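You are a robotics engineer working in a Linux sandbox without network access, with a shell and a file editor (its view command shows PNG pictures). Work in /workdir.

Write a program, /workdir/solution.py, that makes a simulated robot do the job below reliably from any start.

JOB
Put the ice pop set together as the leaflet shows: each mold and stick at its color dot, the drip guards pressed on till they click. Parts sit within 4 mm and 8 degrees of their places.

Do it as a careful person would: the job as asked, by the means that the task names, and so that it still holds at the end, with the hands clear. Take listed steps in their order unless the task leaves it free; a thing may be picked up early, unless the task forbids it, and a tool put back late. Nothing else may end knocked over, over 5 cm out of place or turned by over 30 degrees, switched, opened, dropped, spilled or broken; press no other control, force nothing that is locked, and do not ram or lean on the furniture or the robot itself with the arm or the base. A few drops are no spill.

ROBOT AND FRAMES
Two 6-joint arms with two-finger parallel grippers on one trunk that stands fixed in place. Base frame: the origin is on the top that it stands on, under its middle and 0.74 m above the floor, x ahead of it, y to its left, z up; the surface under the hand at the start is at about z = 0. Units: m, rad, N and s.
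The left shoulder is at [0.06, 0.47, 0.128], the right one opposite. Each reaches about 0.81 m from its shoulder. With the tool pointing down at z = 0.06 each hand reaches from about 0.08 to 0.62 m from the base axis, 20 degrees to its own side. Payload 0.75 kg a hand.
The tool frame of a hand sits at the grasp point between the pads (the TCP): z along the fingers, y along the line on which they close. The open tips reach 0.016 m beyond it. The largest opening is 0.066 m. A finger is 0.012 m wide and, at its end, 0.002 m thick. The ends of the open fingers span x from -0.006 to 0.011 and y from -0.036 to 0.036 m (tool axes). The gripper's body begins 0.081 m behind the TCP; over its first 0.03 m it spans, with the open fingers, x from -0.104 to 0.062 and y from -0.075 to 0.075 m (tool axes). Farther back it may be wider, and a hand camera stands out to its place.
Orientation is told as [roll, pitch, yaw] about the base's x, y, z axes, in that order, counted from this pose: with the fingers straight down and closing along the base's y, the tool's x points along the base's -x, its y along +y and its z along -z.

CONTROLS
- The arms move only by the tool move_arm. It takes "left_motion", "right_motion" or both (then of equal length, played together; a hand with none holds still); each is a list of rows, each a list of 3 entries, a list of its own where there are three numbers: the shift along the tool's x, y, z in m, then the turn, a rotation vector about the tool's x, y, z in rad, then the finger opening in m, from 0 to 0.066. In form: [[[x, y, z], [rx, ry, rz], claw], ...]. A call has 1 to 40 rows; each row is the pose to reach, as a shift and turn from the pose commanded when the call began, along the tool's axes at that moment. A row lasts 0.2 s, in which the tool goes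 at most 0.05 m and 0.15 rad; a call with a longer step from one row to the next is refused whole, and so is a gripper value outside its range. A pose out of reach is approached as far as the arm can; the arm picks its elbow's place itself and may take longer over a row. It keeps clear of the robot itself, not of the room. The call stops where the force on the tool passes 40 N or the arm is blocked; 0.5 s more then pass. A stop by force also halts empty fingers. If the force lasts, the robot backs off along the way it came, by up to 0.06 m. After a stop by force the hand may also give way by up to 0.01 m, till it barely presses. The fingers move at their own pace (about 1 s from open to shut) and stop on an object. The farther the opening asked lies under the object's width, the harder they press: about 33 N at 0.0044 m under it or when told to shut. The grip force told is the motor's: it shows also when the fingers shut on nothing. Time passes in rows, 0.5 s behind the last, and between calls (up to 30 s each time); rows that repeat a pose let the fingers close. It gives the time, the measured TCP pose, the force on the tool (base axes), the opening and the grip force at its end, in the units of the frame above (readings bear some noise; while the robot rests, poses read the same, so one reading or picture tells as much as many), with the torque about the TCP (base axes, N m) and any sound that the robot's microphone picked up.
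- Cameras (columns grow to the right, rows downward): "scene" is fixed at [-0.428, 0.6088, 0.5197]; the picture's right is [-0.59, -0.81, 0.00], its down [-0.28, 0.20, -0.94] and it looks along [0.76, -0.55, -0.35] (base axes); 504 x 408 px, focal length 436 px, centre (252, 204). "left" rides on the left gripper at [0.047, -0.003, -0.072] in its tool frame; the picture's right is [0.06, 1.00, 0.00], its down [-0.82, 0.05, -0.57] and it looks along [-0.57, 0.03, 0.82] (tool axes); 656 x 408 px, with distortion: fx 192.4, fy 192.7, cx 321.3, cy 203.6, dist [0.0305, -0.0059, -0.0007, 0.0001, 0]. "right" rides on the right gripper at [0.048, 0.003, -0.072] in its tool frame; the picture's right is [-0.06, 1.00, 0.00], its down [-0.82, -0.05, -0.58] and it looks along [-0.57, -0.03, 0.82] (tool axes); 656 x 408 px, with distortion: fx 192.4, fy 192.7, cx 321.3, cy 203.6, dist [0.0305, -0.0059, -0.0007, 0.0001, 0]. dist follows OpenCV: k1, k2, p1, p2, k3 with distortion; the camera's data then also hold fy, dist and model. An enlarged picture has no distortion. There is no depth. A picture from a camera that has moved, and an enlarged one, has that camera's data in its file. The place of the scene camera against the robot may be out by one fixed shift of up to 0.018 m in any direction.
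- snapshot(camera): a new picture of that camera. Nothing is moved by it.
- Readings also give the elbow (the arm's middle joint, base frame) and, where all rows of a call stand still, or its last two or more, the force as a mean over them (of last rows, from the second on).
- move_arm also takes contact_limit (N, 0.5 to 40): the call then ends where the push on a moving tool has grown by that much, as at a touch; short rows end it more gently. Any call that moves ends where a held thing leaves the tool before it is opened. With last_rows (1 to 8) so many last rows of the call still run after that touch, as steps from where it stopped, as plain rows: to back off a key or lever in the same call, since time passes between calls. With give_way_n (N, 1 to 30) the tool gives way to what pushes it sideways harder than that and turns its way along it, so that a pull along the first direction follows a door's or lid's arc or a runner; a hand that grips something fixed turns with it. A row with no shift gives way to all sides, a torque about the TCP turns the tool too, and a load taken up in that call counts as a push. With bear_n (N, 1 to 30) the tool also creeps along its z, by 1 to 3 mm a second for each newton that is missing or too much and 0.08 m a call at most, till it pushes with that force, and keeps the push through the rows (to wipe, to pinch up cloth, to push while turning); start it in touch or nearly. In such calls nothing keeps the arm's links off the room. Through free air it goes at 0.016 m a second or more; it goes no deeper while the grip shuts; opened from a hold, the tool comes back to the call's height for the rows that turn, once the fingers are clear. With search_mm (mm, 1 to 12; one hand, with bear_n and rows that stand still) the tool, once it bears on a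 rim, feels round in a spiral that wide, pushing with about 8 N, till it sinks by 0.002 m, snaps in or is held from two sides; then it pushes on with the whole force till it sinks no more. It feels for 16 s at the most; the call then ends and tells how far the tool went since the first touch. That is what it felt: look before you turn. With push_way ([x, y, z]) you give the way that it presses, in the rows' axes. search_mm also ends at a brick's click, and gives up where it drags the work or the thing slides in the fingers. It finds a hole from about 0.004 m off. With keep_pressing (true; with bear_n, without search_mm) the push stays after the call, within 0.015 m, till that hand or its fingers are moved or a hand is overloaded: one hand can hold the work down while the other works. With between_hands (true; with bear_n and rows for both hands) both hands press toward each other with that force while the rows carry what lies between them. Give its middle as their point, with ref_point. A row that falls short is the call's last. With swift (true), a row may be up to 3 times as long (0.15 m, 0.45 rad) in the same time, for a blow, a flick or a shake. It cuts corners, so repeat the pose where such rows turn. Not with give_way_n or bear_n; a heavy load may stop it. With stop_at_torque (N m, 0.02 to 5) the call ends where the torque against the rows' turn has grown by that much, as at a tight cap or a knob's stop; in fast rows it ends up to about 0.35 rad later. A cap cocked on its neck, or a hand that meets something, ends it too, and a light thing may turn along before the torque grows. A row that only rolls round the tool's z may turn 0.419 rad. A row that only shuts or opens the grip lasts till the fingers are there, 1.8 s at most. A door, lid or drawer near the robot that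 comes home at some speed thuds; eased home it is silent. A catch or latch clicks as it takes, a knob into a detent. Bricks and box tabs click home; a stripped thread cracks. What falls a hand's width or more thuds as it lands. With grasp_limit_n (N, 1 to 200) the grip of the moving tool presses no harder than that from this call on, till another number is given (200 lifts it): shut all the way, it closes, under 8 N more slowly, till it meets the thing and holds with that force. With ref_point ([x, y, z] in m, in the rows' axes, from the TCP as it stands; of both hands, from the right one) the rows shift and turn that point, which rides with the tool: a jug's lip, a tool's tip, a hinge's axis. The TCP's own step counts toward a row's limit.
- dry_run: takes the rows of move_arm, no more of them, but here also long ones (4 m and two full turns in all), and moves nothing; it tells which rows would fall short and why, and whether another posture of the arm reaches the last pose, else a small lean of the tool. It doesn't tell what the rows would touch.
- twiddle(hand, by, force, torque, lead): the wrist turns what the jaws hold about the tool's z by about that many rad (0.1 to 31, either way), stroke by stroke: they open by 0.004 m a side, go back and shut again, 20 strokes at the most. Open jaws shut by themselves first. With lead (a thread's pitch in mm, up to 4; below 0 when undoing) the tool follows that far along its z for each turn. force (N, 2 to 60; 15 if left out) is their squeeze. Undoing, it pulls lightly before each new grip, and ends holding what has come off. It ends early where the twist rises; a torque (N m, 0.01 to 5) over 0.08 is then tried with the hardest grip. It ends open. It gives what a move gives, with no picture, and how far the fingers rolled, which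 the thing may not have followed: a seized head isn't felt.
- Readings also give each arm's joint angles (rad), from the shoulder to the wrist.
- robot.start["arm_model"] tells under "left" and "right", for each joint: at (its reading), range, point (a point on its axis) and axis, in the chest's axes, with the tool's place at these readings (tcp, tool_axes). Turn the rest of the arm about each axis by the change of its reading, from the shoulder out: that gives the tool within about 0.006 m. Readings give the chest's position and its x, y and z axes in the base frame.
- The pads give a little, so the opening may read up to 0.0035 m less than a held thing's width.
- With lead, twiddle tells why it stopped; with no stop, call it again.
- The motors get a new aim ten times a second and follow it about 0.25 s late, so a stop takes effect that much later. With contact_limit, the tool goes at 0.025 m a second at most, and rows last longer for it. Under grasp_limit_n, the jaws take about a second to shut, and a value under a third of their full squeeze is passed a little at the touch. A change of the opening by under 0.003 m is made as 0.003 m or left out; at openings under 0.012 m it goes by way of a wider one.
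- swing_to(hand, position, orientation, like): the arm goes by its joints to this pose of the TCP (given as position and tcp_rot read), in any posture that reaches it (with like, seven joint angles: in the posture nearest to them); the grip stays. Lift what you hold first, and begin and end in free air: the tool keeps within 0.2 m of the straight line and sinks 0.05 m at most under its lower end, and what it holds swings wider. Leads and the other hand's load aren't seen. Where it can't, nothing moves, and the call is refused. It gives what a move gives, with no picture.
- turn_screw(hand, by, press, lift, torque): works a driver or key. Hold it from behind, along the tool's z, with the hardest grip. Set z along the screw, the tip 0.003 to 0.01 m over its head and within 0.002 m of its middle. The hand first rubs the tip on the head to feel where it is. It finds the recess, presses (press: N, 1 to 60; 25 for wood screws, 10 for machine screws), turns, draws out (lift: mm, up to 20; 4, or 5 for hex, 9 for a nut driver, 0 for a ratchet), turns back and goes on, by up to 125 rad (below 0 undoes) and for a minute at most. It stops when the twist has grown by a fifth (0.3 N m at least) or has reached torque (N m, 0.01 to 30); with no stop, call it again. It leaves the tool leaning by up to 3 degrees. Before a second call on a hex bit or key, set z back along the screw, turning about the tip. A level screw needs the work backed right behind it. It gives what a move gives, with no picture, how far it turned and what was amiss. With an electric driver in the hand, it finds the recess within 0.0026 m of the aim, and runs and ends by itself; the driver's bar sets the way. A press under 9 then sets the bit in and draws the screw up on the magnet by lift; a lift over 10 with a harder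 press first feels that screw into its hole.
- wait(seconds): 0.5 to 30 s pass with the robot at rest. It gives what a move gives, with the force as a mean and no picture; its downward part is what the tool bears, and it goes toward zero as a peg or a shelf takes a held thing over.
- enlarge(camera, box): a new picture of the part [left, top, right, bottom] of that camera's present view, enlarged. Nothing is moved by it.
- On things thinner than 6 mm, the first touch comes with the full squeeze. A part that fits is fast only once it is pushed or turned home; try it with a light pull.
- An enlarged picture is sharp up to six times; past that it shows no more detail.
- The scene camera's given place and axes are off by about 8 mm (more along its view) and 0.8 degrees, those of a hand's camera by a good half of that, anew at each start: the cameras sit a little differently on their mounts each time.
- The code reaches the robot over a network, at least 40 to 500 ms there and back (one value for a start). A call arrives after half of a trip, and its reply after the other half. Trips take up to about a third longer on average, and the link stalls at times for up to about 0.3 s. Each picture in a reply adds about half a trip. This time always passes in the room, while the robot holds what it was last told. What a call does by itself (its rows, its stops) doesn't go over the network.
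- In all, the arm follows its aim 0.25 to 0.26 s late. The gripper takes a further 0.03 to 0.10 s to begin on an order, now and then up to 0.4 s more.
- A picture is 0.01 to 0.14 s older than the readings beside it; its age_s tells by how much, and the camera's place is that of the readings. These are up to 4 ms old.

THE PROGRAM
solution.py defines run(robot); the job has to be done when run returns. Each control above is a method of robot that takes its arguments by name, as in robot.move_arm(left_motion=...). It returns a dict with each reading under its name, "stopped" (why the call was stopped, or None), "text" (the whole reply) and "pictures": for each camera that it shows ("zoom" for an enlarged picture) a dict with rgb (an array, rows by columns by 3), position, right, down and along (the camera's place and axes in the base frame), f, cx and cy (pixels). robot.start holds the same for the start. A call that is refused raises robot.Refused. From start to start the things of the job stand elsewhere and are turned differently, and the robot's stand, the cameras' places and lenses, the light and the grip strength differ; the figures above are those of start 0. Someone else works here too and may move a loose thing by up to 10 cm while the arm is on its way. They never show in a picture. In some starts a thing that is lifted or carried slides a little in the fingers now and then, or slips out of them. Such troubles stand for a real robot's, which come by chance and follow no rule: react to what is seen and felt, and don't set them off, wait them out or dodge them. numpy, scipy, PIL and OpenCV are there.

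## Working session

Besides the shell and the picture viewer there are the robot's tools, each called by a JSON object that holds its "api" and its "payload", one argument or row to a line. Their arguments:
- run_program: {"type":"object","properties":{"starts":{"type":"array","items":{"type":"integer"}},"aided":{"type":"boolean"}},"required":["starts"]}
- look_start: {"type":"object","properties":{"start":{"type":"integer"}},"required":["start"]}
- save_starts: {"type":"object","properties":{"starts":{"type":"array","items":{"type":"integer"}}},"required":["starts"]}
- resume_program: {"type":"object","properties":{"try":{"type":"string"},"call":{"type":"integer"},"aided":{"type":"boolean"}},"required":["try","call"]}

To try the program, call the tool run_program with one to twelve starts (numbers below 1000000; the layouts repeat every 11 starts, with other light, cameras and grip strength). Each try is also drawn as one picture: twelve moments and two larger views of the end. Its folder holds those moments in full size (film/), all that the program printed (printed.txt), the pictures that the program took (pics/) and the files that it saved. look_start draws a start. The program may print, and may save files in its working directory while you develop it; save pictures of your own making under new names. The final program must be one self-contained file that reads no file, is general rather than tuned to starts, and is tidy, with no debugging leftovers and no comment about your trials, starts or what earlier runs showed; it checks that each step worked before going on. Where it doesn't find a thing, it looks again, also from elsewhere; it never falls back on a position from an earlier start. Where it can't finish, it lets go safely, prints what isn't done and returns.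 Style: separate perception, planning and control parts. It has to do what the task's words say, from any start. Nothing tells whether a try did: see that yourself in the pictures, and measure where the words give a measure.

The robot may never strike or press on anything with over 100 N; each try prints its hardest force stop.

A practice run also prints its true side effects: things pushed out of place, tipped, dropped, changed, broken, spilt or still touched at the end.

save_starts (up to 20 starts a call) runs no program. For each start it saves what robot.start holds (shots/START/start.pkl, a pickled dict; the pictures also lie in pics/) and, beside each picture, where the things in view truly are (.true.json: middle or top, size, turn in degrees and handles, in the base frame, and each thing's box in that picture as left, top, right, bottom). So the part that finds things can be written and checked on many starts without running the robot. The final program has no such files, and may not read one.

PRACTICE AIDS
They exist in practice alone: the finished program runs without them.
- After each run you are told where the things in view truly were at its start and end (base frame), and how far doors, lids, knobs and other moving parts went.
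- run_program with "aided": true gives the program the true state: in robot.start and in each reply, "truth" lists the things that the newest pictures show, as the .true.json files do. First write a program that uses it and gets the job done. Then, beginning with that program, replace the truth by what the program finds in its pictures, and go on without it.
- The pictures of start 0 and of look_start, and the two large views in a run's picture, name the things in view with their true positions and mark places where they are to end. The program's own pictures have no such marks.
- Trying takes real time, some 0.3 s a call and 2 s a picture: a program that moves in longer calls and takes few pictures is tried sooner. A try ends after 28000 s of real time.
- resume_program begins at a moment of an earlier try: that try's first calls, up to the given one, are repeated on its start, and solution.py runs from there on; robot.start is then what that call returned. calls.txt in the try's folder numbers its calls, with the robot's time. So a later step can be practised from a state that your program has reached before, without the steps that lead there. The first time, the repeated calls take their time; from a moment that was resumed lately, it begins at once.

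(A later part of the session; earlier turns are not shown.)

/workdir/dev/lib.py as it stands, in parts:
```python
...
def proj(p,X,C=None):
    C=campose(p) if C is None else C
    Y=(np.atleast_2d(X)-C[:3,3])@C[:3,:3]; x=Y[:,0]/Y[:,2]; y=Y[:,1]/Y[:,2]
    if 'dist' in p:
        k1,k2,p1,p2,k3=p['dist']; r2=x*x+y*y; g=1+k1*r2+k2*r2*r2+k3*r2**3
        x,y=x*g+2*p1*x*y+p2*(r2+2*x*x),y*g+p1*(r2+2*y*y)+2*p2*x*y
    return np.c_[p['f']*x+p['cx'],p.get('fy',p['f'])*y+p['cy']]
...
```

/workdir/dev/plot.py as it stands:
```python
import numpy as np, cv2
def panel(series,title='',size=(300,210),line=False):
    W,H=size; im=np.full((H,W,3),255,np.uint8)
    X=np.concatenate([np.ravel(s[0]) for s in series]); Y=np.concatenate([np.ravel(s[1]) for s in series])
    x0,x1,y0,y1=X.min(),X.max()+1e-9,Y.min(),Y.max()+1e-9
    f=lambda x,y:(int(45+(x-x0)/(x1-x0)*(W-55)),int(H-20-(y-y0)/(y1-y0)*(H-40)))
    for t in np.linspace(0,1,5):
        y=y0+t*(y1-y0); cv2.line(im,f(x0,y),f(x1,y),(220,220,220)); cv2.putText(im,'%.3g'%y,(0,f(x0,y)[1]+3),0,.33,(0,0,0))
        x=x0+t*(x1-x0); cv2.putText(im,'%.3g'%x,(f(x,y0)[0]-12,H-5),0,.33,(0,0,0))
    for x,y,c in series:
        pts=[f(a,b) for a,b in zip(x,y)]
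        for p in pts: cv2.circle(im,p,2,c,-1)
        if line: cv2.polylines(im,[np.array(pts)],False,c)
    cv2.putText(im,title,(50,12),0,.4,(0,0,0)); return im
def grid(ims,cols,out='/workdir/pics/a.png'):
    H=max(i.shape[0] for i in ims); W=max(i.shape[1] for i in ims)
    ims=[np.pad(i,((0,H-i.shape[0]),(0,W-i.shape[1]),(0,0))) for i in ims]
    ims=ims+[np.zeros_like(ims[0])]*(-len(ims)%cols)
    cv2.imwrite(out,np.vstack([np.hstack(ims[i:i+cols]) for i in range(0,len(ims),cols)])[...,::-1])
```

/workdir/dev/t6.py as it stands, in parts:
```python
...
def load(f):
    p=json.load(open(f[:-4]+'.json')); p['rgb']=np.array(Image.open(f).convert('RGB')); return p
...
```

View /workdir/pics/b.png

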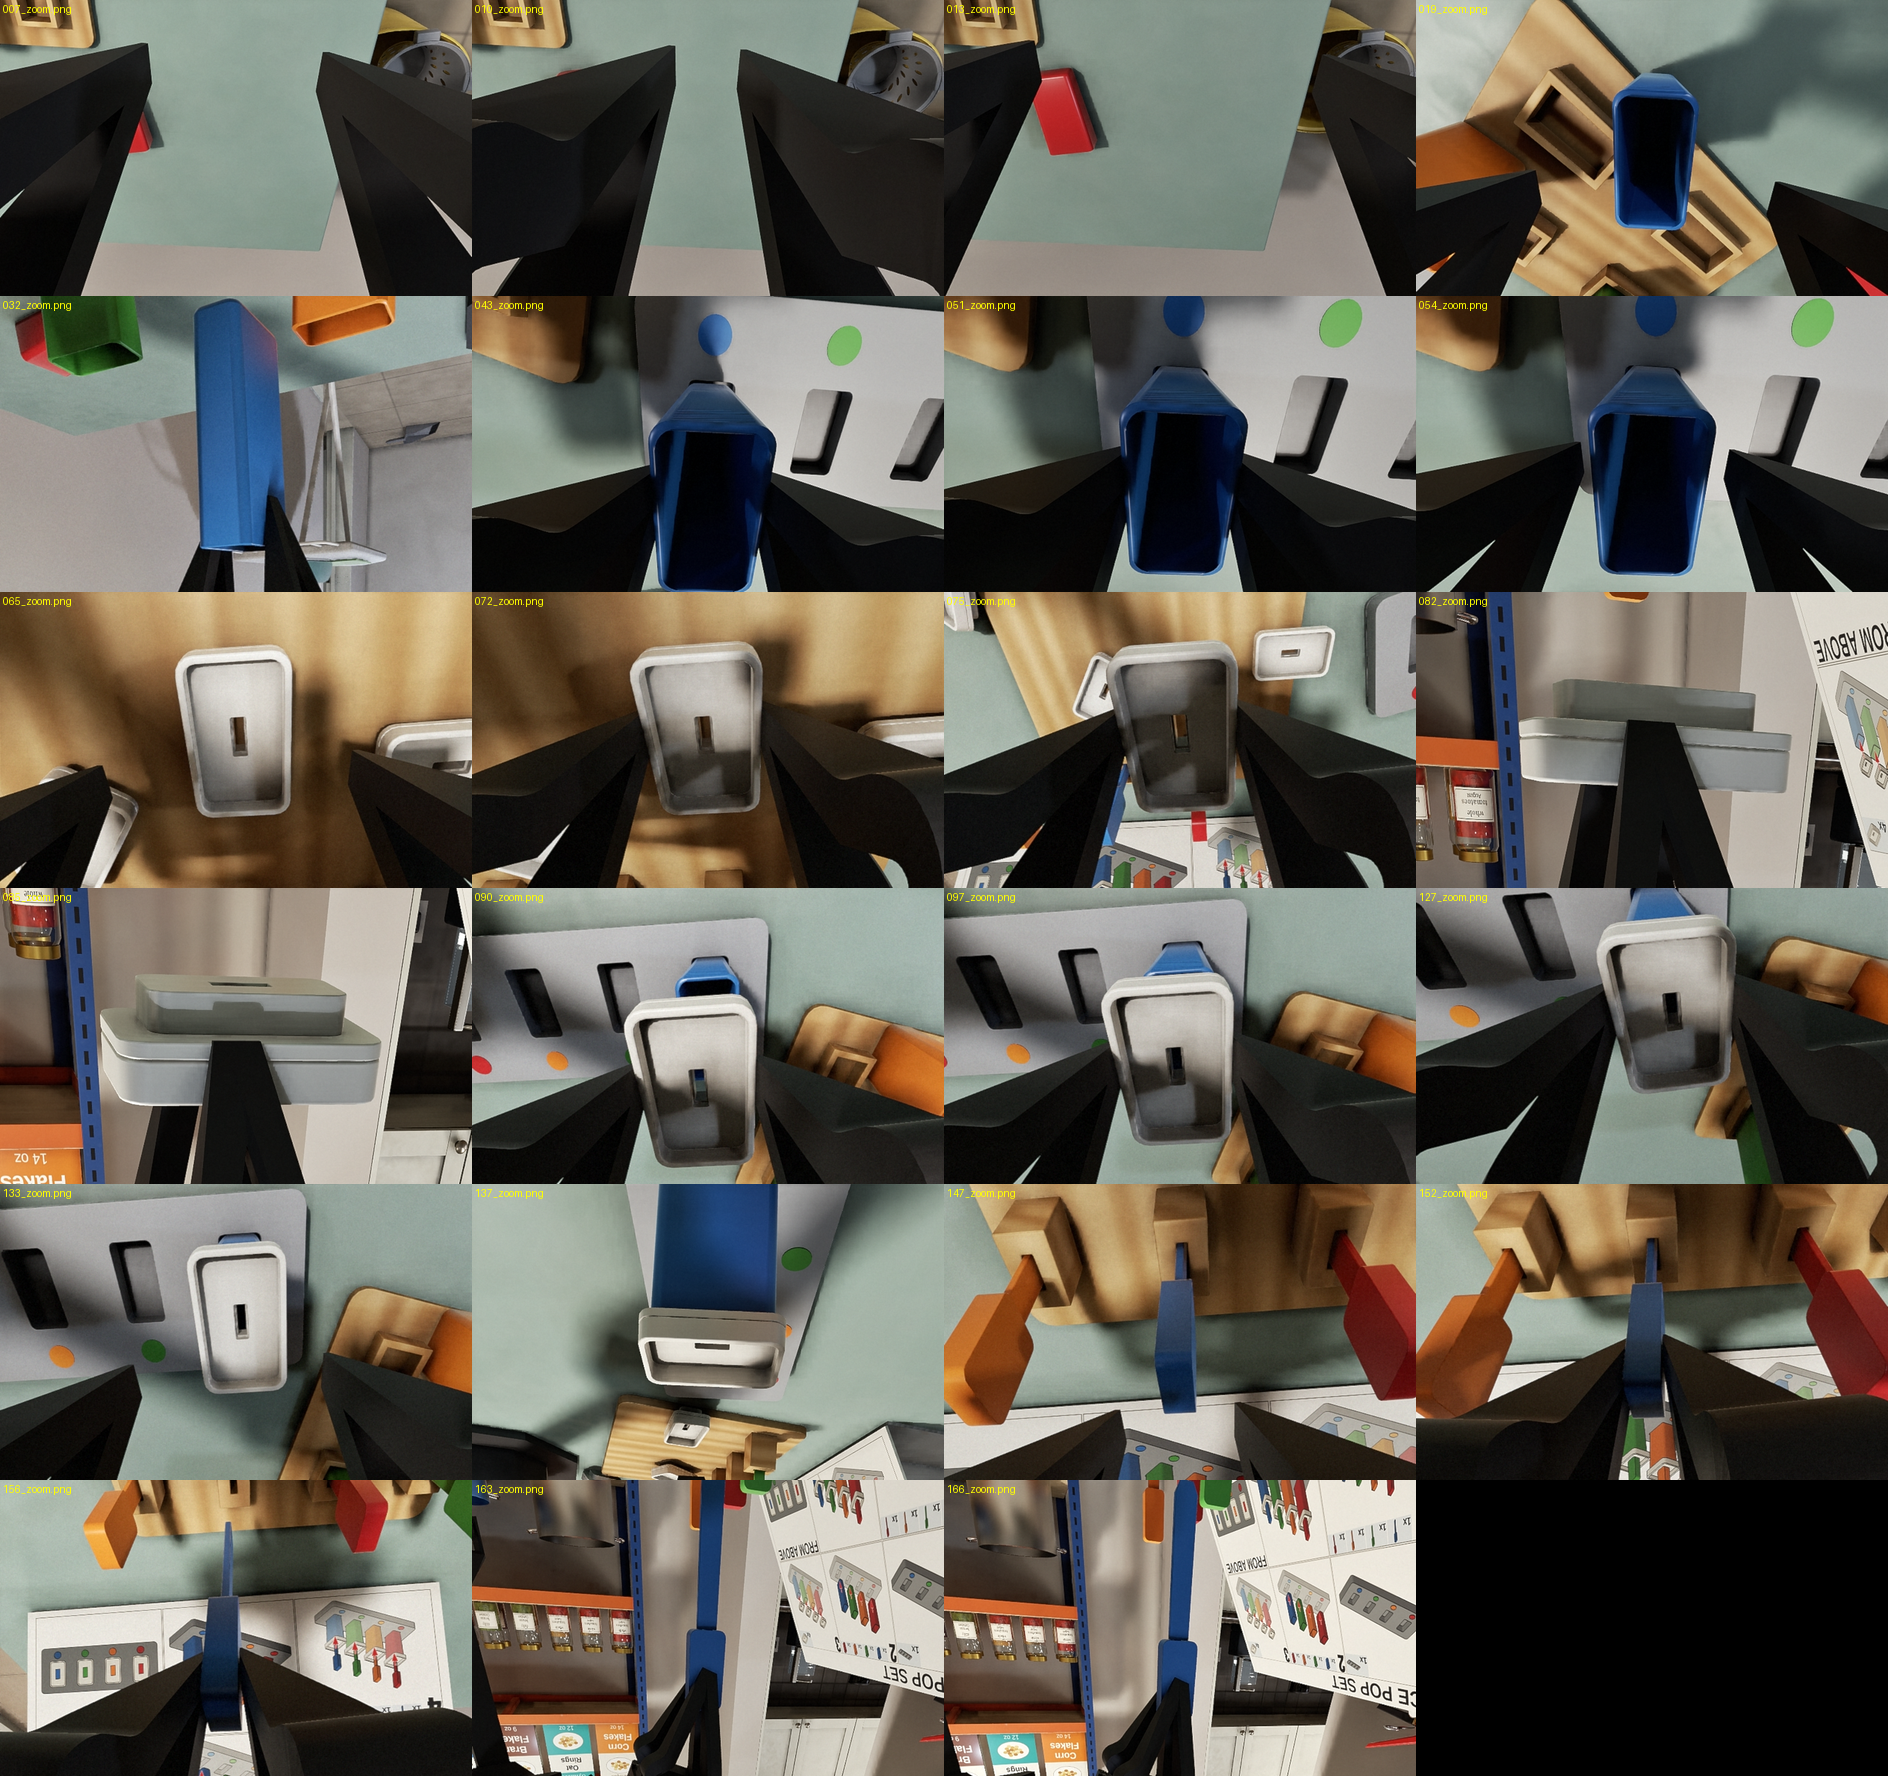

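View /workdir/pics/a.png

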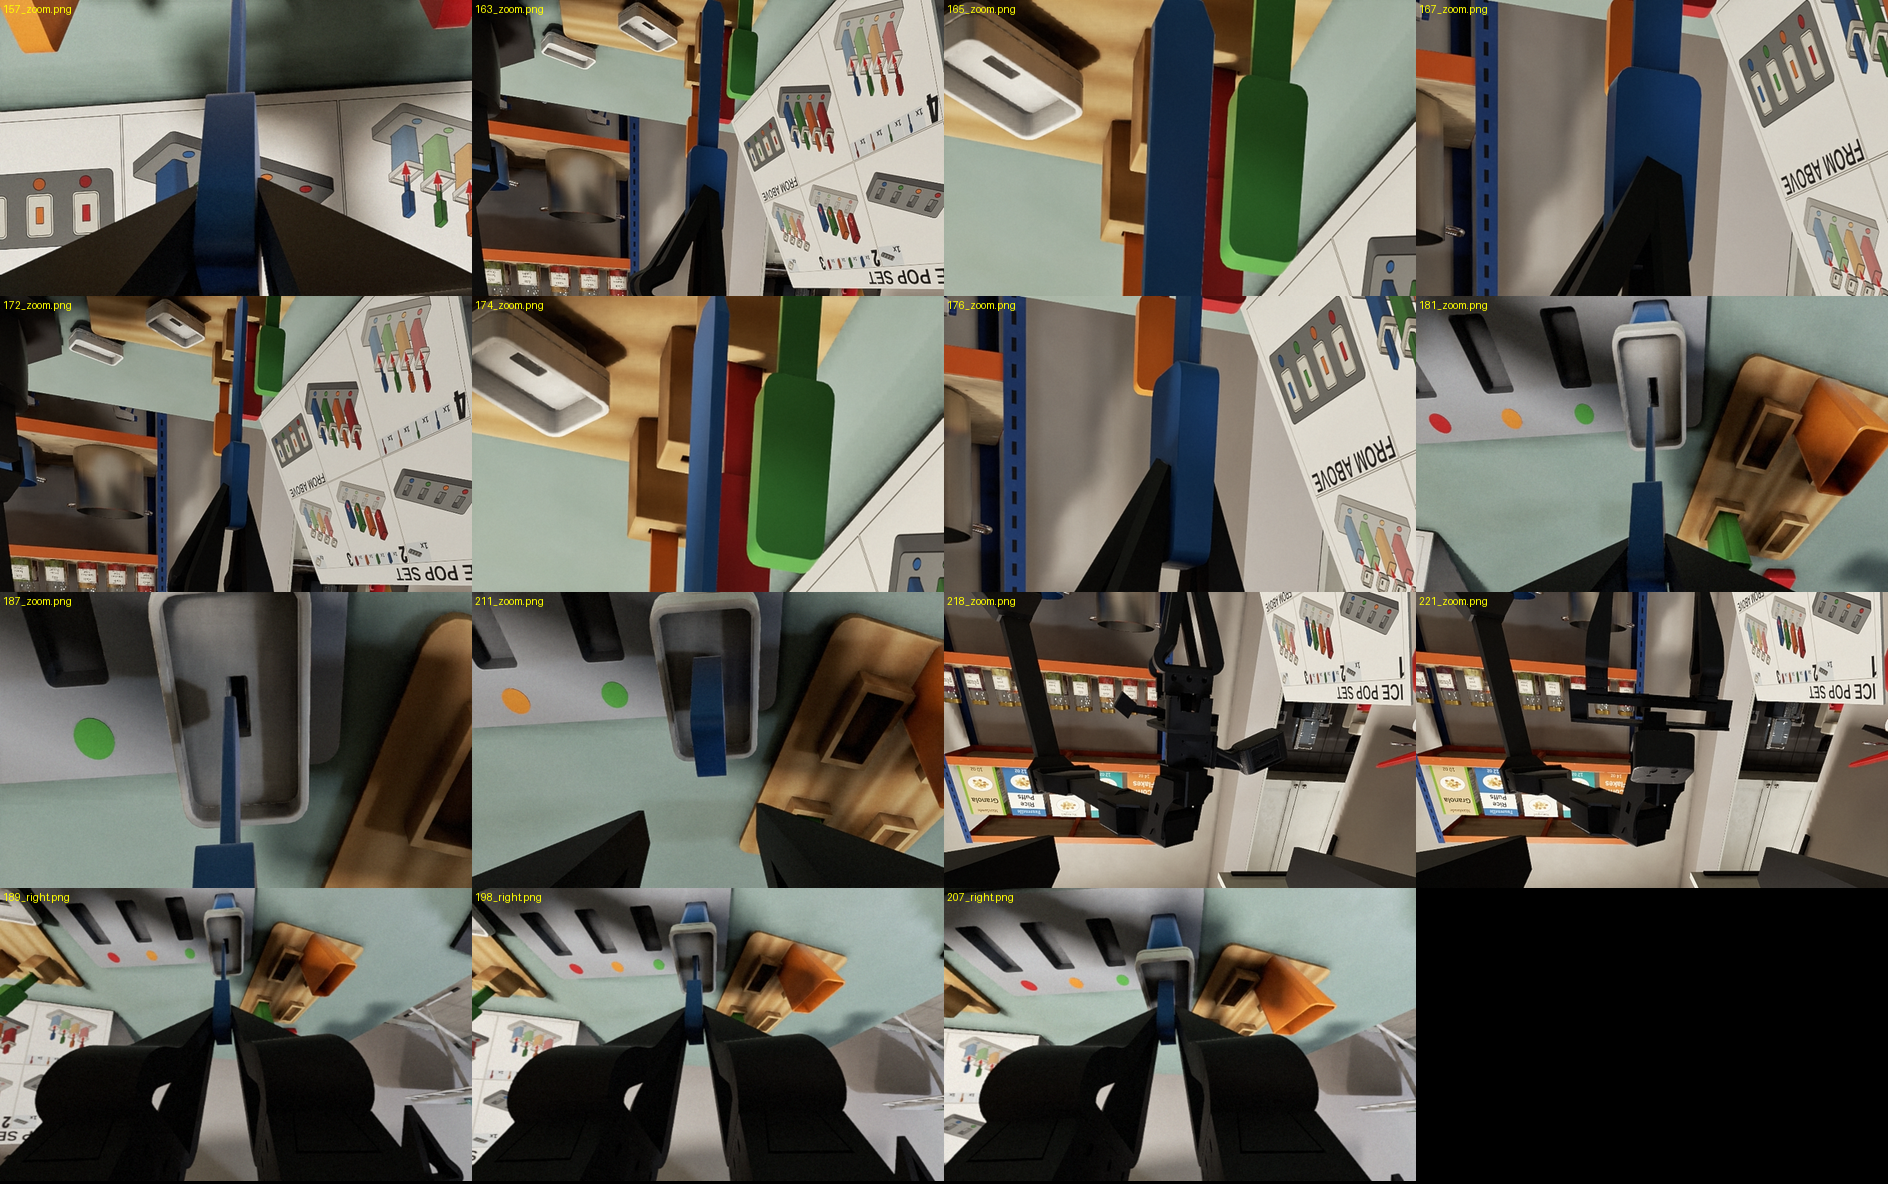

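```bash
cd /workdir && cat > dev/t8.py <<'E'
from ef import *
from plot import grid
ims=[]
for s in [0,1,3,5,6,8]:
    d=pickle.load(open(f'/workdir/shots/{s}/start.pkl','rb')); p=d['pictures']['scene']
    im=cv2.resize(p['rgb'],None,fx=1.25,fy=1.25)
    def ln(P,c):
        u=proj(p,P)*1.25; cv2.polylines(im,[np.round(u).astype(np.int32)],False,c,1,cv2.LINE_AA)
    t=np.linspace(0,2*np.pi,30); circ=np.c_[np.cos(t),np.sin(t),0*t]
    ln(circ*.045,(255,0,255)); ln(circ*.035+[0,0,.09],(255,0,255))
    ln([[0,0,.09],[-.2,0,.49]],(255,255,0)); ln([[0,0,.09],[-.3,0,.49]],(0,255,255))
    for y in(.47,-.47): ln(circ*.1+[.06,y,0],(0,255,0)); ln(circ*.07+[.06,y,.128],(0,255,0))
    ims.append(im)
grid(ims,3)
print(d.keys()); print(d['text']); print(d['arm_model']['left'])
E
cd dev && python t8.py
```

```text
dict_keys(['stopped', 'text', 'clock', 'left_position', 'left_tcp_rot', 'left_wrist_force', 'left_torque', 'left_opening', 'left_grasp_force', 'left_joint angles', 'left_elbow', 'right_position', 'right_tcp_rot', 'right_wrist_force', 'right_torque', 'right_opening', 'right_grasp_force', 'right_joint angles', 'right_elbow', 'chest position', 'chest axes', 'pictures', 'arm_model'])
clock: 0.0
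left_position: [0.2902, -0.0008, 0.2214]
left_tcp_rot: [0.012, 0.007, -0.002]
left_wrist_force: [0.8, -0.7, 0.4]
left_torque: [0.03, 0.02, 0.02]
left_opening: 0.0659
left_grasp_force: 0.1
left_joint angles: [1.115, 0.771, 0.0, 0.391, 0.0, 1.995, 1.114]
left_elbow: [0.1711, 0.244, 0.3021]
right_position: [0.3085, -0.39, 0.3453]
right_tcp_rot: [-0.003, 0.009, 0.0]
right_wrist_force: [0.1, -0.3, 0.1]
right_torque: [0.02, -0.01, 0.0]
right_opening: 0.0659
right_grasp_force: 0.1
right_joint angles: [0.312, -0.248, 0.0, 1.436, -0.002, 1.962, 0.311]
right_elbow: [0.045, -0.4749, 0.4332]
chest position: [0.0, -0.0002, 0.128]
chest axes: [[1.0, 0.0004, 0.0], [-0.0004, 1.0, 0.0], [0.0, 0.0, 1.0]]
{'at': [1.11579, 0.77091, 0.0, 0.3906, 0.0007, 1.99456, 1.11387], 'range': [[-3.05433, 3.05433], [-1.81514, 1.22173], [0.0, 0.0], [0.03491, 3.10669], [-3.05433, 3.05433], [-1.8326, 2.19911], [-3.05433, 3.05433]], 'point': [[0.06, 0.47, -0.048], [0.06, 0.47, 0.0], [0.06, 0.47, 0.0], [0.1706, 0.2439, 0.1737], [0.2512, 0.0791, 0.2534], [0.2915, -0.0033, 0.2932], [0.2908, -0.002, 0.1884]], 'axis': [[0.0, 0.0, -1.0], [0.8983, 0.4394, 0.0], [0.0, 0.0, 0.0], [0.8983, 0.4394, 0.0], [-0.4031, 0.8241, -0.398], [0.8984, 0.4392, -0.0007], [0.0069, -0.0127, 0.9999]], 'slides': [False, False, False, False, False, False, False], 'tcp': [0.2902, -0.0008, 0.0934], 'tool_axes': [[-1.0, 0.0014, 0.0062], [0.0015, 0.9999, 0.0127], [-0.0062, 0.0127, -0.9999]]}
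```

View /workdir/pics/a.png

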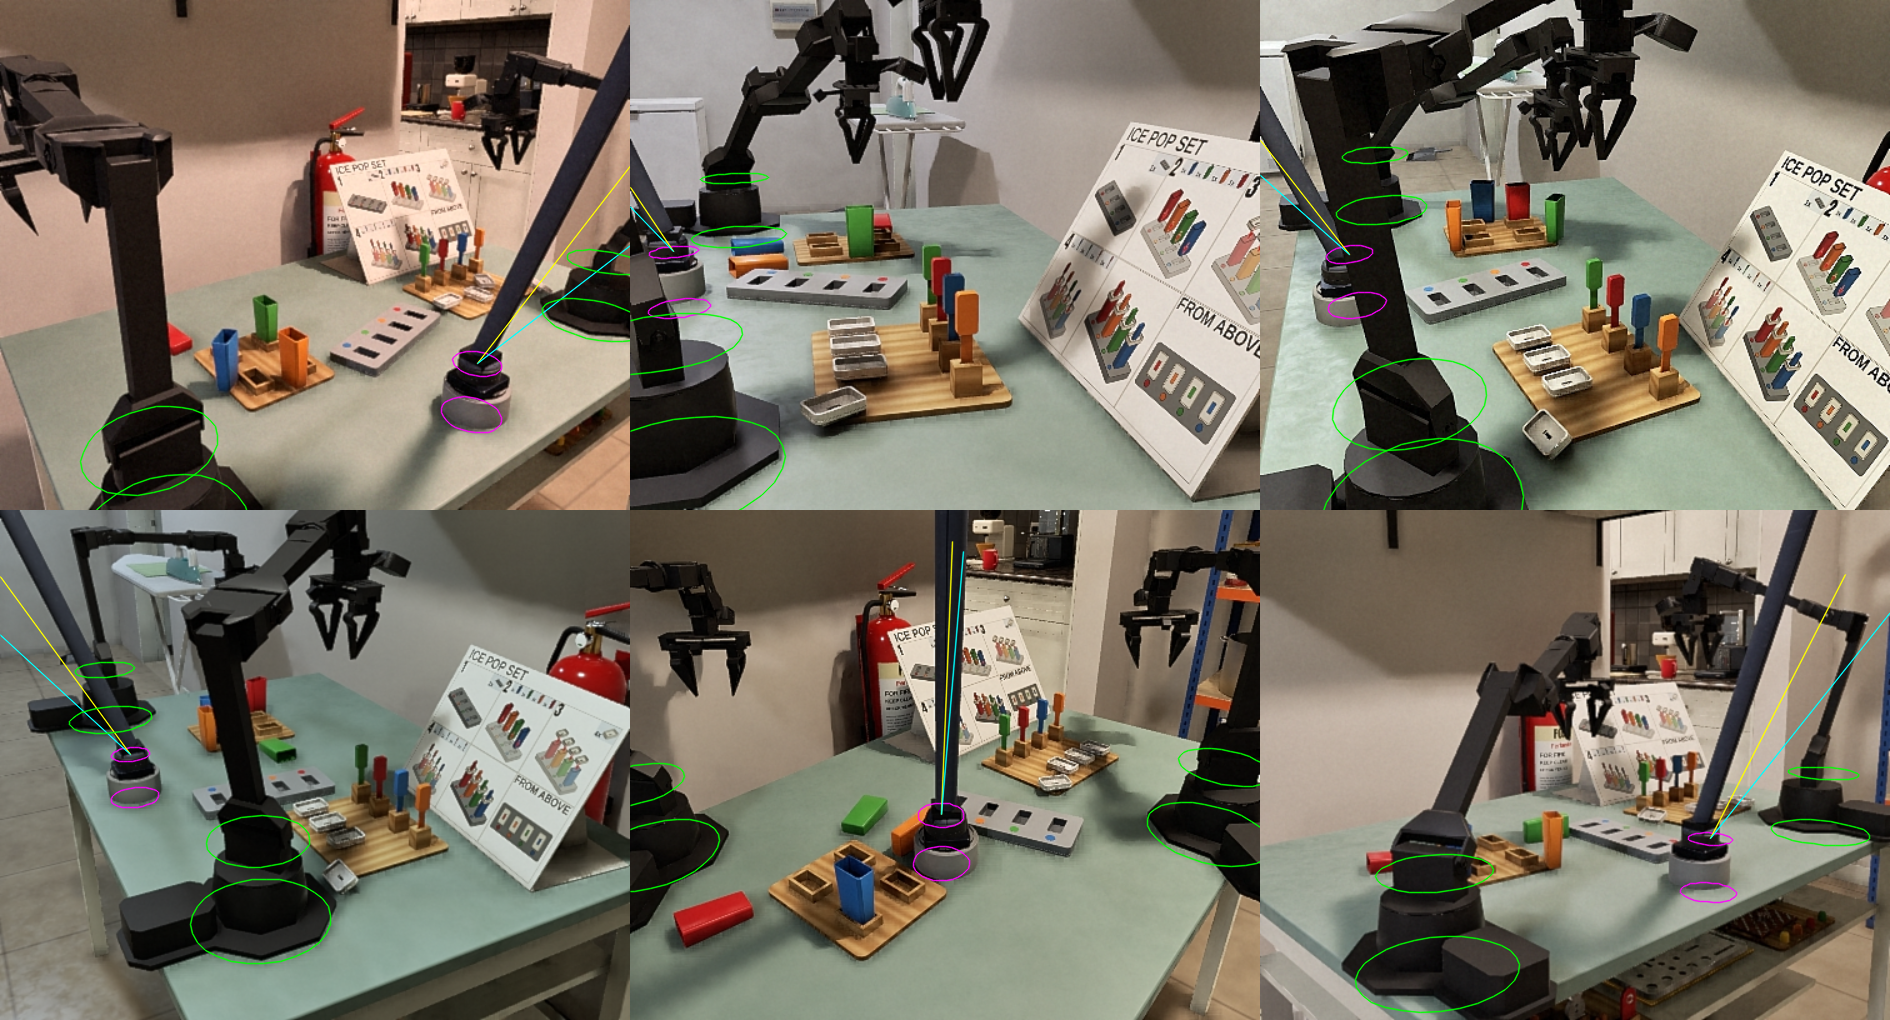

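```bash
cd /workdir && df -h . | tail -1; free -g | head -2; du -sh runs; python - <<'E'
import pickle,cv2,numpy as np,scipy
print(np.__version__,scipy.__version__,cv2.__version__)
L=pickle.load(open('runs/005_start0/log.pkl','rb'))
for i,(n,k,r,c) in enumerate(L[:8]):
    print(i,n,list(r.get('pictures',{})))
p=L[2][2]['pictures']['right']; im=cv2.imread('runs/005_start0/pics/002_right.png')[...,::-1]
print((im==p['rgb']).all(), {k:v for k,v in p.items() if k!='rgb'})
p=L[4][2]['pictures']['zoom'];print(p['rgb'].shape,{k:v for k,v in p.items() if k!='rgb'}, L[4][1])
print(L[1][2]['text']); print(L[1][2].keys()); print(L[2][2].keys(), L[2][2]['text'])
E
cat runs/005_start0/calls.txt | head; cat shots/0/pics/000_left.true.json | head -60; python -V
```

```text
/dev/vda        252G  1.9G   80G   3% /
               total        used        free      shared  buff/cache   available
Mem:               3           0           3           0           0           3
334M	runs
2.3.5 1.16.1 4.12.0
0 start ['scene', 'right', 'left']
1 move_arm []
2 snapshot ['right']
3 snapshot ['right']
4 enlarge ['zoom']
5 move_arm []
6 snapshot ['right']
7 enlarge ['zoom']
True {'position': array([ 0.2232, -0.0593,  0.1988]), 'right': array([-0.234 ,  0.9722, -0.0093]), 'down': array([0.7959, 0.1971, 0.5724]), 'along': array([ 0.5584,  0.1265, -0.8199]), 'f': 192.4, 'cx': 321.3, 'cy': 203.6, 'fy': 192.7, 'dist': array([ 0.0305, -0.0059, -0.0007,  0.0001,  0.    ]), 'model': 'radial', 'age_s': 0.035}
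(412, 656, 3) {'position': array([ 0.2234, -0.059 ,  0.1988]), 'right': array([-0.234 ,  0.9722, -0.0091]), 'down': array([0.7957, 0.1969, 0.5728]), 'along': array([ 0.5586,  0.1268, -0.8197]), 'f': 365.1, 'cx': 304.2, 'cy': 377.9, 'age_s': 0.036} {'camera': 'right', 'box': [158, 0, 511, 220]}
clock: 3.4
left_position: [0.3967, 0.4705, 0.2957]
left_tcp_rot: [-0.002, 0.01, 0.0]
left_wrist_force: [3.8, -0.7, 3.5]
left_torque: [0.1, 0.2, 0.04]
left_opening: 0.0659
left_grasp_force: 0.0
left_joint angles: [-0.002, -0.045, 0.0, 1.398, 0.002, 1.801, -0.003]
left_elbow: [0.1059, 0.47, 0.43]
right_position: [0.2697, -0.0484, 0.1274]
right_tcp_rot: [-0.009, 0.002, 0.297]
right_wrist_force: [-5.5, -12.5, -3.1]
right_torque: [0.22, -0.07, 0.04]
right_opening: 0.0659
right_grasp_force: 0.1
right_joint angles: [1.112, 0.421, 0.0, 1.318, -0.005, 1.412, 0.815]
right_elbow: [0.139, -0.311, 0.378]
right joints allow a turn about the tool's z of: [2.094, -3.84]
chest position: [-0.0001, -0.0001, 0.1278]
chest axes: [[1.0, 0.0, 0.0], [0.0, 1.0, 0.0], [0.0, 0.0, 1.0]]
dict_keys(['stopped', 'text', 'clock', 'left_position', 'left_tcp_rot', 'left_wrist_force', 'left_torque', 'left_opening', 'left_grasp_force', 'left_joint angles', 'left_elbow', 'right_position', 'right_tcp_rot', 'right_wrist_force', 'right_torque', 'right_opening', 'right_grasp_force', 'right_joint angles', 'right_elbow', "right joints allow a turn about the tool's z of", 'chest position', 'chest axes', 'truth', 'pictures'])
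dict_keys(['stopped', 'text', 'taken', 'truth', 'pictures']) taken
1 3.4 s move_arm
2 3.4 s snapshot
3 3.5 s snapshot
4 3.6 s enlarge
5 4.8 s move_arm
6 4.9 s snapshot
7 5.0 s enlarge
8 6.8 s move_arm
9 8.6 s move_arm
10 9.9 s move_arm
{"time_s": 0.0, "things": [{"name": "ice pop stand", "centre": [0.239, -0.045, 0.009], "size": [0.26, 0.1, 0.018], "yaw": 107.0, "tilt": 0, "foot_top_z": [0.0, 0.019]}, {"name": "ice pop mold", "centre": [0.472, 0.3, 0.012], "size": [0.028, 0.05, 0.09], "yaw": -170.0, "tilt": 88, "foot_top_z": [-0.003, 0.028], "box": [221, 110, 265, 165]}, {"name": "ice pop stick", "centre": [0.35, -0.318, 0.064], "size": [0.01, 0.022, 0.112], "yaw": -90.0, "tilt": 1, "foot_top_z": [0.008, 0.12]}, {"name": "ice pop mold", "centre": [0.216, 0.189, 0.053], "size": [0.028, 0.05, 0.09], "yaw": 94.0, "tilt": 0, "foot_top_z": [0.008, 0.098]}, {"name": "ice pop stick", "centre": [0.35, -0.444, 0.064], "size": [0.01, 0.022, 0.112], "yaw": -90.0, "tilt": 1, "foot_top_z": [0.008, 0.12]}, {"name": "ice pop mold", "centre": [0.352, 0.158, 0.053], "size": [0.028, 0.05, 0.09], "yaw": -90.0, "tilt": 0, "foot_top_z": [0.008, 0.098], "box": [48, 14, 146, 71]}, {"name": "ice pop stick", "centre": [0.35, -0.256, 0.064], "size": [0.01, 0.022, 0.112], "yaw": -90.0, "tilt": 1, "foot_top_z": [0.008, 0.12]}, {"name": "ice pop mold", "centre": [0.275, 0.279, 0.053], "size": [0.028, 0.05, 0.09], "yaw": -139.0, "tilt": 0, "foot_top_z": [0.008, 0.098], "box": [163, -11, 206, 2]}, {"name": "ice pop stick", "centre": [0.35, -0.382, 0.064], "size": [0.01, 0.022, 0.112], "yaw": -90.0, "tilt": 1, "foot_top_z": [0.008, 0.12]}, {"name": "drip guard", "centre": [0.262, -0.239, 0.017], "size": [0.036, 0.058, 0.018], "yaw": -179.0, "tilt": 0, "foot_top_z": [0.008, 0.026]}, {"name": "drip guard",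 "centre": [0.245, -0.319, 0.017], "size": [0.036, 0.058, 0.018], "yaw": -90.0, "tilt": 0, "foot_top_z": [0.008, 0.026]}, {"name": "drip guard", "centre": [0.285, -0.392, 0.017], "size": [0.036, 0.058, 0.018], "yaw": -124.0, "tilt": 0, "foot_top_z": [0.008, 0.026]}, {"name": "drip guard", "centre": [0.201, -0.481, 0.013], "size": [0.036, 0.058, 0.018], "yaw": -109.0, "tilt": 35, "foot_top_z": [-0.005, 0.03]}, {"name": "stick board", "centre": [0.295, -0.35, 0.022], "size": [0.24, 0.2, 0.043], "yaw": -90.0, "tilt": 0, "foot_top_z": [0.0, 0.043]}, {"name": "leaflet", "centre": [0.554, -0.396, 0.133], "size": [0.42, 0.193, 0.265], "yaw": -89.0, "tilt": 0, "foot_top_z": [0.0, 0.265], "box": [-20, 106, 55, 184]}, {"name": "mold board", "centre": [0.3, 0.2, 0.012], "size": [0.17, 0.21, 0.024], "yaw": -90.0, "tilt": 0, "foot_top_z": [0.0, 0.024], "box": [86, -12, 229, 96]}]}Python 3.13.15
```

```bash
cd /workdir && python - <<'E'
import pickle,glob,collections
seen=collections.Counter()
base=None
for f in sorted(glob.glob('runs/*/log.pkl')):
    L=pickle.load(open(f,'rb'))
    for i,(n,k,r,c) in enumerate(L):
        if n=='move_arm':
            ex=[x for x in r if not (x.startswith('left_') or x.startswith('right_') or x.startswith('chest') or x in('text','clock','stopped','truth','pictures') or 'joints allow' in x)]
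            if r['stopped'] or ex:
                print(f,i,repr(r['stopped']),{x:r[x] for x in ex})
    del L
E
grep -h -i "stop\|short\|refus" runs/*/printed.txt | head -20
```

```text
['Refused', 'start']
dict_keys(['stopped', 'text', 'taken', 'truth', 'pictures']) taken
dict_keys(['stopped', 'text', 'clock', 'left_position', 'left_tcp_rot', 'left_wrist_force', 'left_torque', 'left_opening', 'left_grasp_force', 'left_joint angles', 'left_elbow', 'right_position', 'right_tcp_rot', 'right_wrist_force', 'right_torque', 'right_opening', 'right_grasp_force', 'right_joint angles', 'right_elbow', "right joints allow a turn about the tool's z of", 'chest position', 'chest axes', 'pictures'])
{'stopped': None, 'text': 'right hand would fall short: row 1 (row 1: the arm is stretched; short by 0.366 m and 0.0 rad; no clear posture reaches the last pose from here)', 'right hand would fall short': 'row 1 (row 1: the arm is stretched; short by 0.366 m and 0.0 rad; no clear posture reaches the last pose from here)', 'pictures': {}}
Refused: row 2 steps farther than a row can; nothing moved
hover 3 err [-0.2 -0.6 -0.2] F [-0.4, -0.2, -0.2] op 0.0353 32.9 {'stopped': None}
hover 1 err [ 0.4  0.  -0.6] F [1.0, 3.1, 0.8] op 0.0353 32.9 {'stopped': None}
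ins 0.008 0 err [-0.4  0.2 -1.3] F [1.2, 3.6, 0.0] op 0.0353 32.8 {'stopped': None}
ins 0.005 0 err [-0.3 -0.2 -1.2] F [-0.1, -3.6, -3.2] op 0.0353 33.0 {'stopped': None}
ins 0.002 0 err [-0.7 -0.8 -0.7] F [-2.0, -9.5, -4.7] op 0.0353 32.4 {'stopped': None}
ins 0 0 err [-0.9  0.5  0.7] F [2.6, 6.6, 1.2] op 0.0353 33.3 {'stopped': None}
press at [204.7  43.7 110.6] [5.0, 15.2, 9.0] {'stopped': None}
press at [204.8  44.  110.5] [3.9, 14.1, 11.1] {'stopped': None}
press at [204.6  44.4 110.2] [3.9, 13.0, 13.9] {'stopped': None}
press at [204.3  44.5 110.1] [3.2, 11.0, 14.1] {'stopped': None}
press at [204.1  44.8 110.2] [3.5, 9.6, 16.3] {'stopped': None}
press at [204.   44.8 110.1] [2.8, 8.7, 20.4] {'stopped': None}
press at [204.1  45.2 110.1] [1.7, 7.0, 21.0] {'stopped': None}
press at [204.1  45.5 110.2] [1.1, 5.3, 24.6] {'stopped': None}Traceback (most recent call last):
  File "<stdin>", line 6, in <module>
ValueError: not enough values to unpack (expected 4, got 3)
```

```bash
cd /workdir && python - <<'E'
import pickle,glob,collections
for f in sorted(glob.glob('runs/*/log.pkl')):
    L=pickle.load(open(f,'rb'))
    for i,e in enumerate(L):
        n,k,r=e[:3]
        if n=='move_arm':
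            ex=[x for x in r if not (x.startswith('left_') or x.startswith('right_') or x.startswith('chest') or x in('text','clock','stopped','truth','pictures') or 'joints allow' in x)]
            if r['stopped'] or ex:
                print(f,i,repr(r['stopped']),{x:r[x] for x in ex})
    del L
E
cat runs/009_start0/printed.txt | head -60
```

```text
hover 3 err [-0.2 -0.6 -0.2] F [-0.4, -0.2, -0.2] op 0.0353 32.9 {'stopped': None}
hover 1 err [ 0.4  0.  -0.6] F [1.0, 3.1, 0.8] op 0.0353 32.9 {'stopped': None}
ins 0.008 0 err [-0.4  0.2 -1.3] F [1.2, 3.6, 0.0] op 0.0353 32.8 {'stopped': None}
[([0.206, 0.041, 0.103], -73.0, 0)]
ins 0.005 0 err [-0.3 -0.2 -1.2] F [-0.1, -3.6, -3.2] op 0.0353 33.0 {'stopped': None}
[([0.206, 0.041, 0.1], -72.0, 0)]
ins 0.002 0 err [-0.7 -0.8 -0.7] F [-2.0, -9.5, -4.7] op 0.0353 32.4 {'stopped': None}
[([0.205, 0.04, 0.098], -73.0, 0)]
ins 0 0 err [-0.9  0.5  0.7] F [2.6, 6.6, 1.2] op 0.0353 33.3 {'stopped': None}
[([0.205, 0.042, 0.097], -73.0, 0)]
press at [204.7  43.7 110.6] [5.0, 15.2, 9.0] {'stopped': None}
press at [204.8  44.  110.5] [3.9, 14.1, 11.1] {'stopped': None}
press at [204.6  44.4 110.2] [3.9, 13.0, 13.9] {'stopped': None}
press at [204.3  44.5 110.1] [3.2, 11.0, 14.1] {'stopped': None}
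press at [204.1  44.8 110.2] [3.5, 9.6, 16.3] {'stopped': None}
press at [204.   44.8 110.1] [2.8, 8.7, 20.4] {'stopped': None}
press at [204.1  45.2 110.1] [1.7, 7.0, 21.0] {'stopped': None}
press at [204.1  45.5 110.2] [1.1, 5.3, 24.6] {'stopped': None}
press at [204.2  46.5 110. ] [0.4, 4.4, 27.9] {'stopped': None}
press at [204.1  47.5 109.7] [1.0, 6.1, 29.5] {'stopped': None}
press at [203.8  48.  107.6] [0.1, 3.9, 26.8] {'stopped': None, 'heard': 'snap'}
press at [204.1  48.9 105.1] [-0.2, 1.5, 26.0] {'stopped': None}
[([0.205, 0.048, 0.096], -73.0, 2)]
relax 0 err [-0.6 -0.6  0.7] F [0.5, 4.0, 0.8] op 0.0353 32.6 {'stopped': None}
grip 0.0503 0.1
up 0 err [0.2 0.1 2.4] F [-1.2, -2.7, -1.6] op 0.0503 0.2 {'stopped': None}
[([0.206, 0.044, 0.096], -73.0, 0)]
look 0 err [ 0.4  0.7 -0.3] F [2.0, -2.4, 2.8] op 0.0659 0.0 {'stopped': None}
away 0 err [-2.6 -0.9  0.3] F [-1.9, 3.3, -5.1] op 0.0659 0.0 {'stopped': None}
mid 0 err [-0.7  0.8 -4.1] F [2.8, 6.1, 0.1] op 0.0503 0.0 {'stopped': None}
over 0 err [ 0.2 -1.4 -4.9] F [5.1, 2.7, 3.2] op 0.0503 0.0 {'stopped': None}
grip 0.0302 0.1
pre 1 err [-0.6  0.1 -0.1] F [1.8, -0.5, 0.9] op 0.0302 0.0 {'stopped': None}
grasp 1 err [ 0.4 -0.2  0.3] F [-0.3, -0.8, -0.6] op 0.0302 0.0 {'stopped': None}
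grip 0.009 33.1
lift 0 err [-1.1 -1.6 -3. ] F [-0.7, 0.3, -3.7] op 0.009 32.8 {'stopped': None}
lift 0 err [ 0.3 -2.9 -0.4] F [1.0, 0.2, 0.7] op 0.009 33.5 {'stopped': None}
show 1 err [-0.4  0.3  2.8] F [1.3, 0.3, -0.1] op 0.0088 32.9 {'stopped': None}
look 0 err [0.9 0.3 0.3] F [-1.2, 0.4, -0.2] op 0.0659 0.1 {'stopped': None}
look 0 err [ 70.6  46.3 -20. ] F [1.6, 0.3, -8.4] op 0.0659 0.0 {'stopped': None}
Traceback (most recent call last):
  File "solution.py", line 40, in run
    go('left',mk(rpy(0,0,-1.5),[0.25,0.3,0.25]),'away')
    ~~^^^^^^^^^^^^^^^^^^^^^^^^^^^^^^^^^^^^^^^^^^^^^^^^^
  File "solution.py", line 8, in go
    C[h].to(K.cmd(T,h),**k); e=(K.tool(pose(b.r,h),h)-T)[:3,3]
    ~~~~~~~^^^^^^^^^^^^^^^^
  File "/workdir/dev/lib.py", line 112, in to
    return s.run([ik(mk(A[:3,:3]@ex(v*t),A[:3,3]+(T[:3,3]-A[:3,3])*t),s.h) for t in f],**k)
           ~~~~~^^^^^^^^^^^^^^^^^^^^^^^^^^^^^^^^^^^^^^^^^^^^^^^^^^^^^^^^^^^^^^^^^^^^^^^^^^^
  File "/workdir/dev/lib.py", line 106, in run
    r=s.b.path(s.h,[fk(x,s.h) for x in rows],**k)
  File "/workdir/dev/lib.py", line 54, in path
    r=s.call('move_arm',**{h+'_motion':rows},**k)
  File "/workdir/dev/lib.py", line 43, in call
    r=getattr(s.robot,name)(**k)
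```

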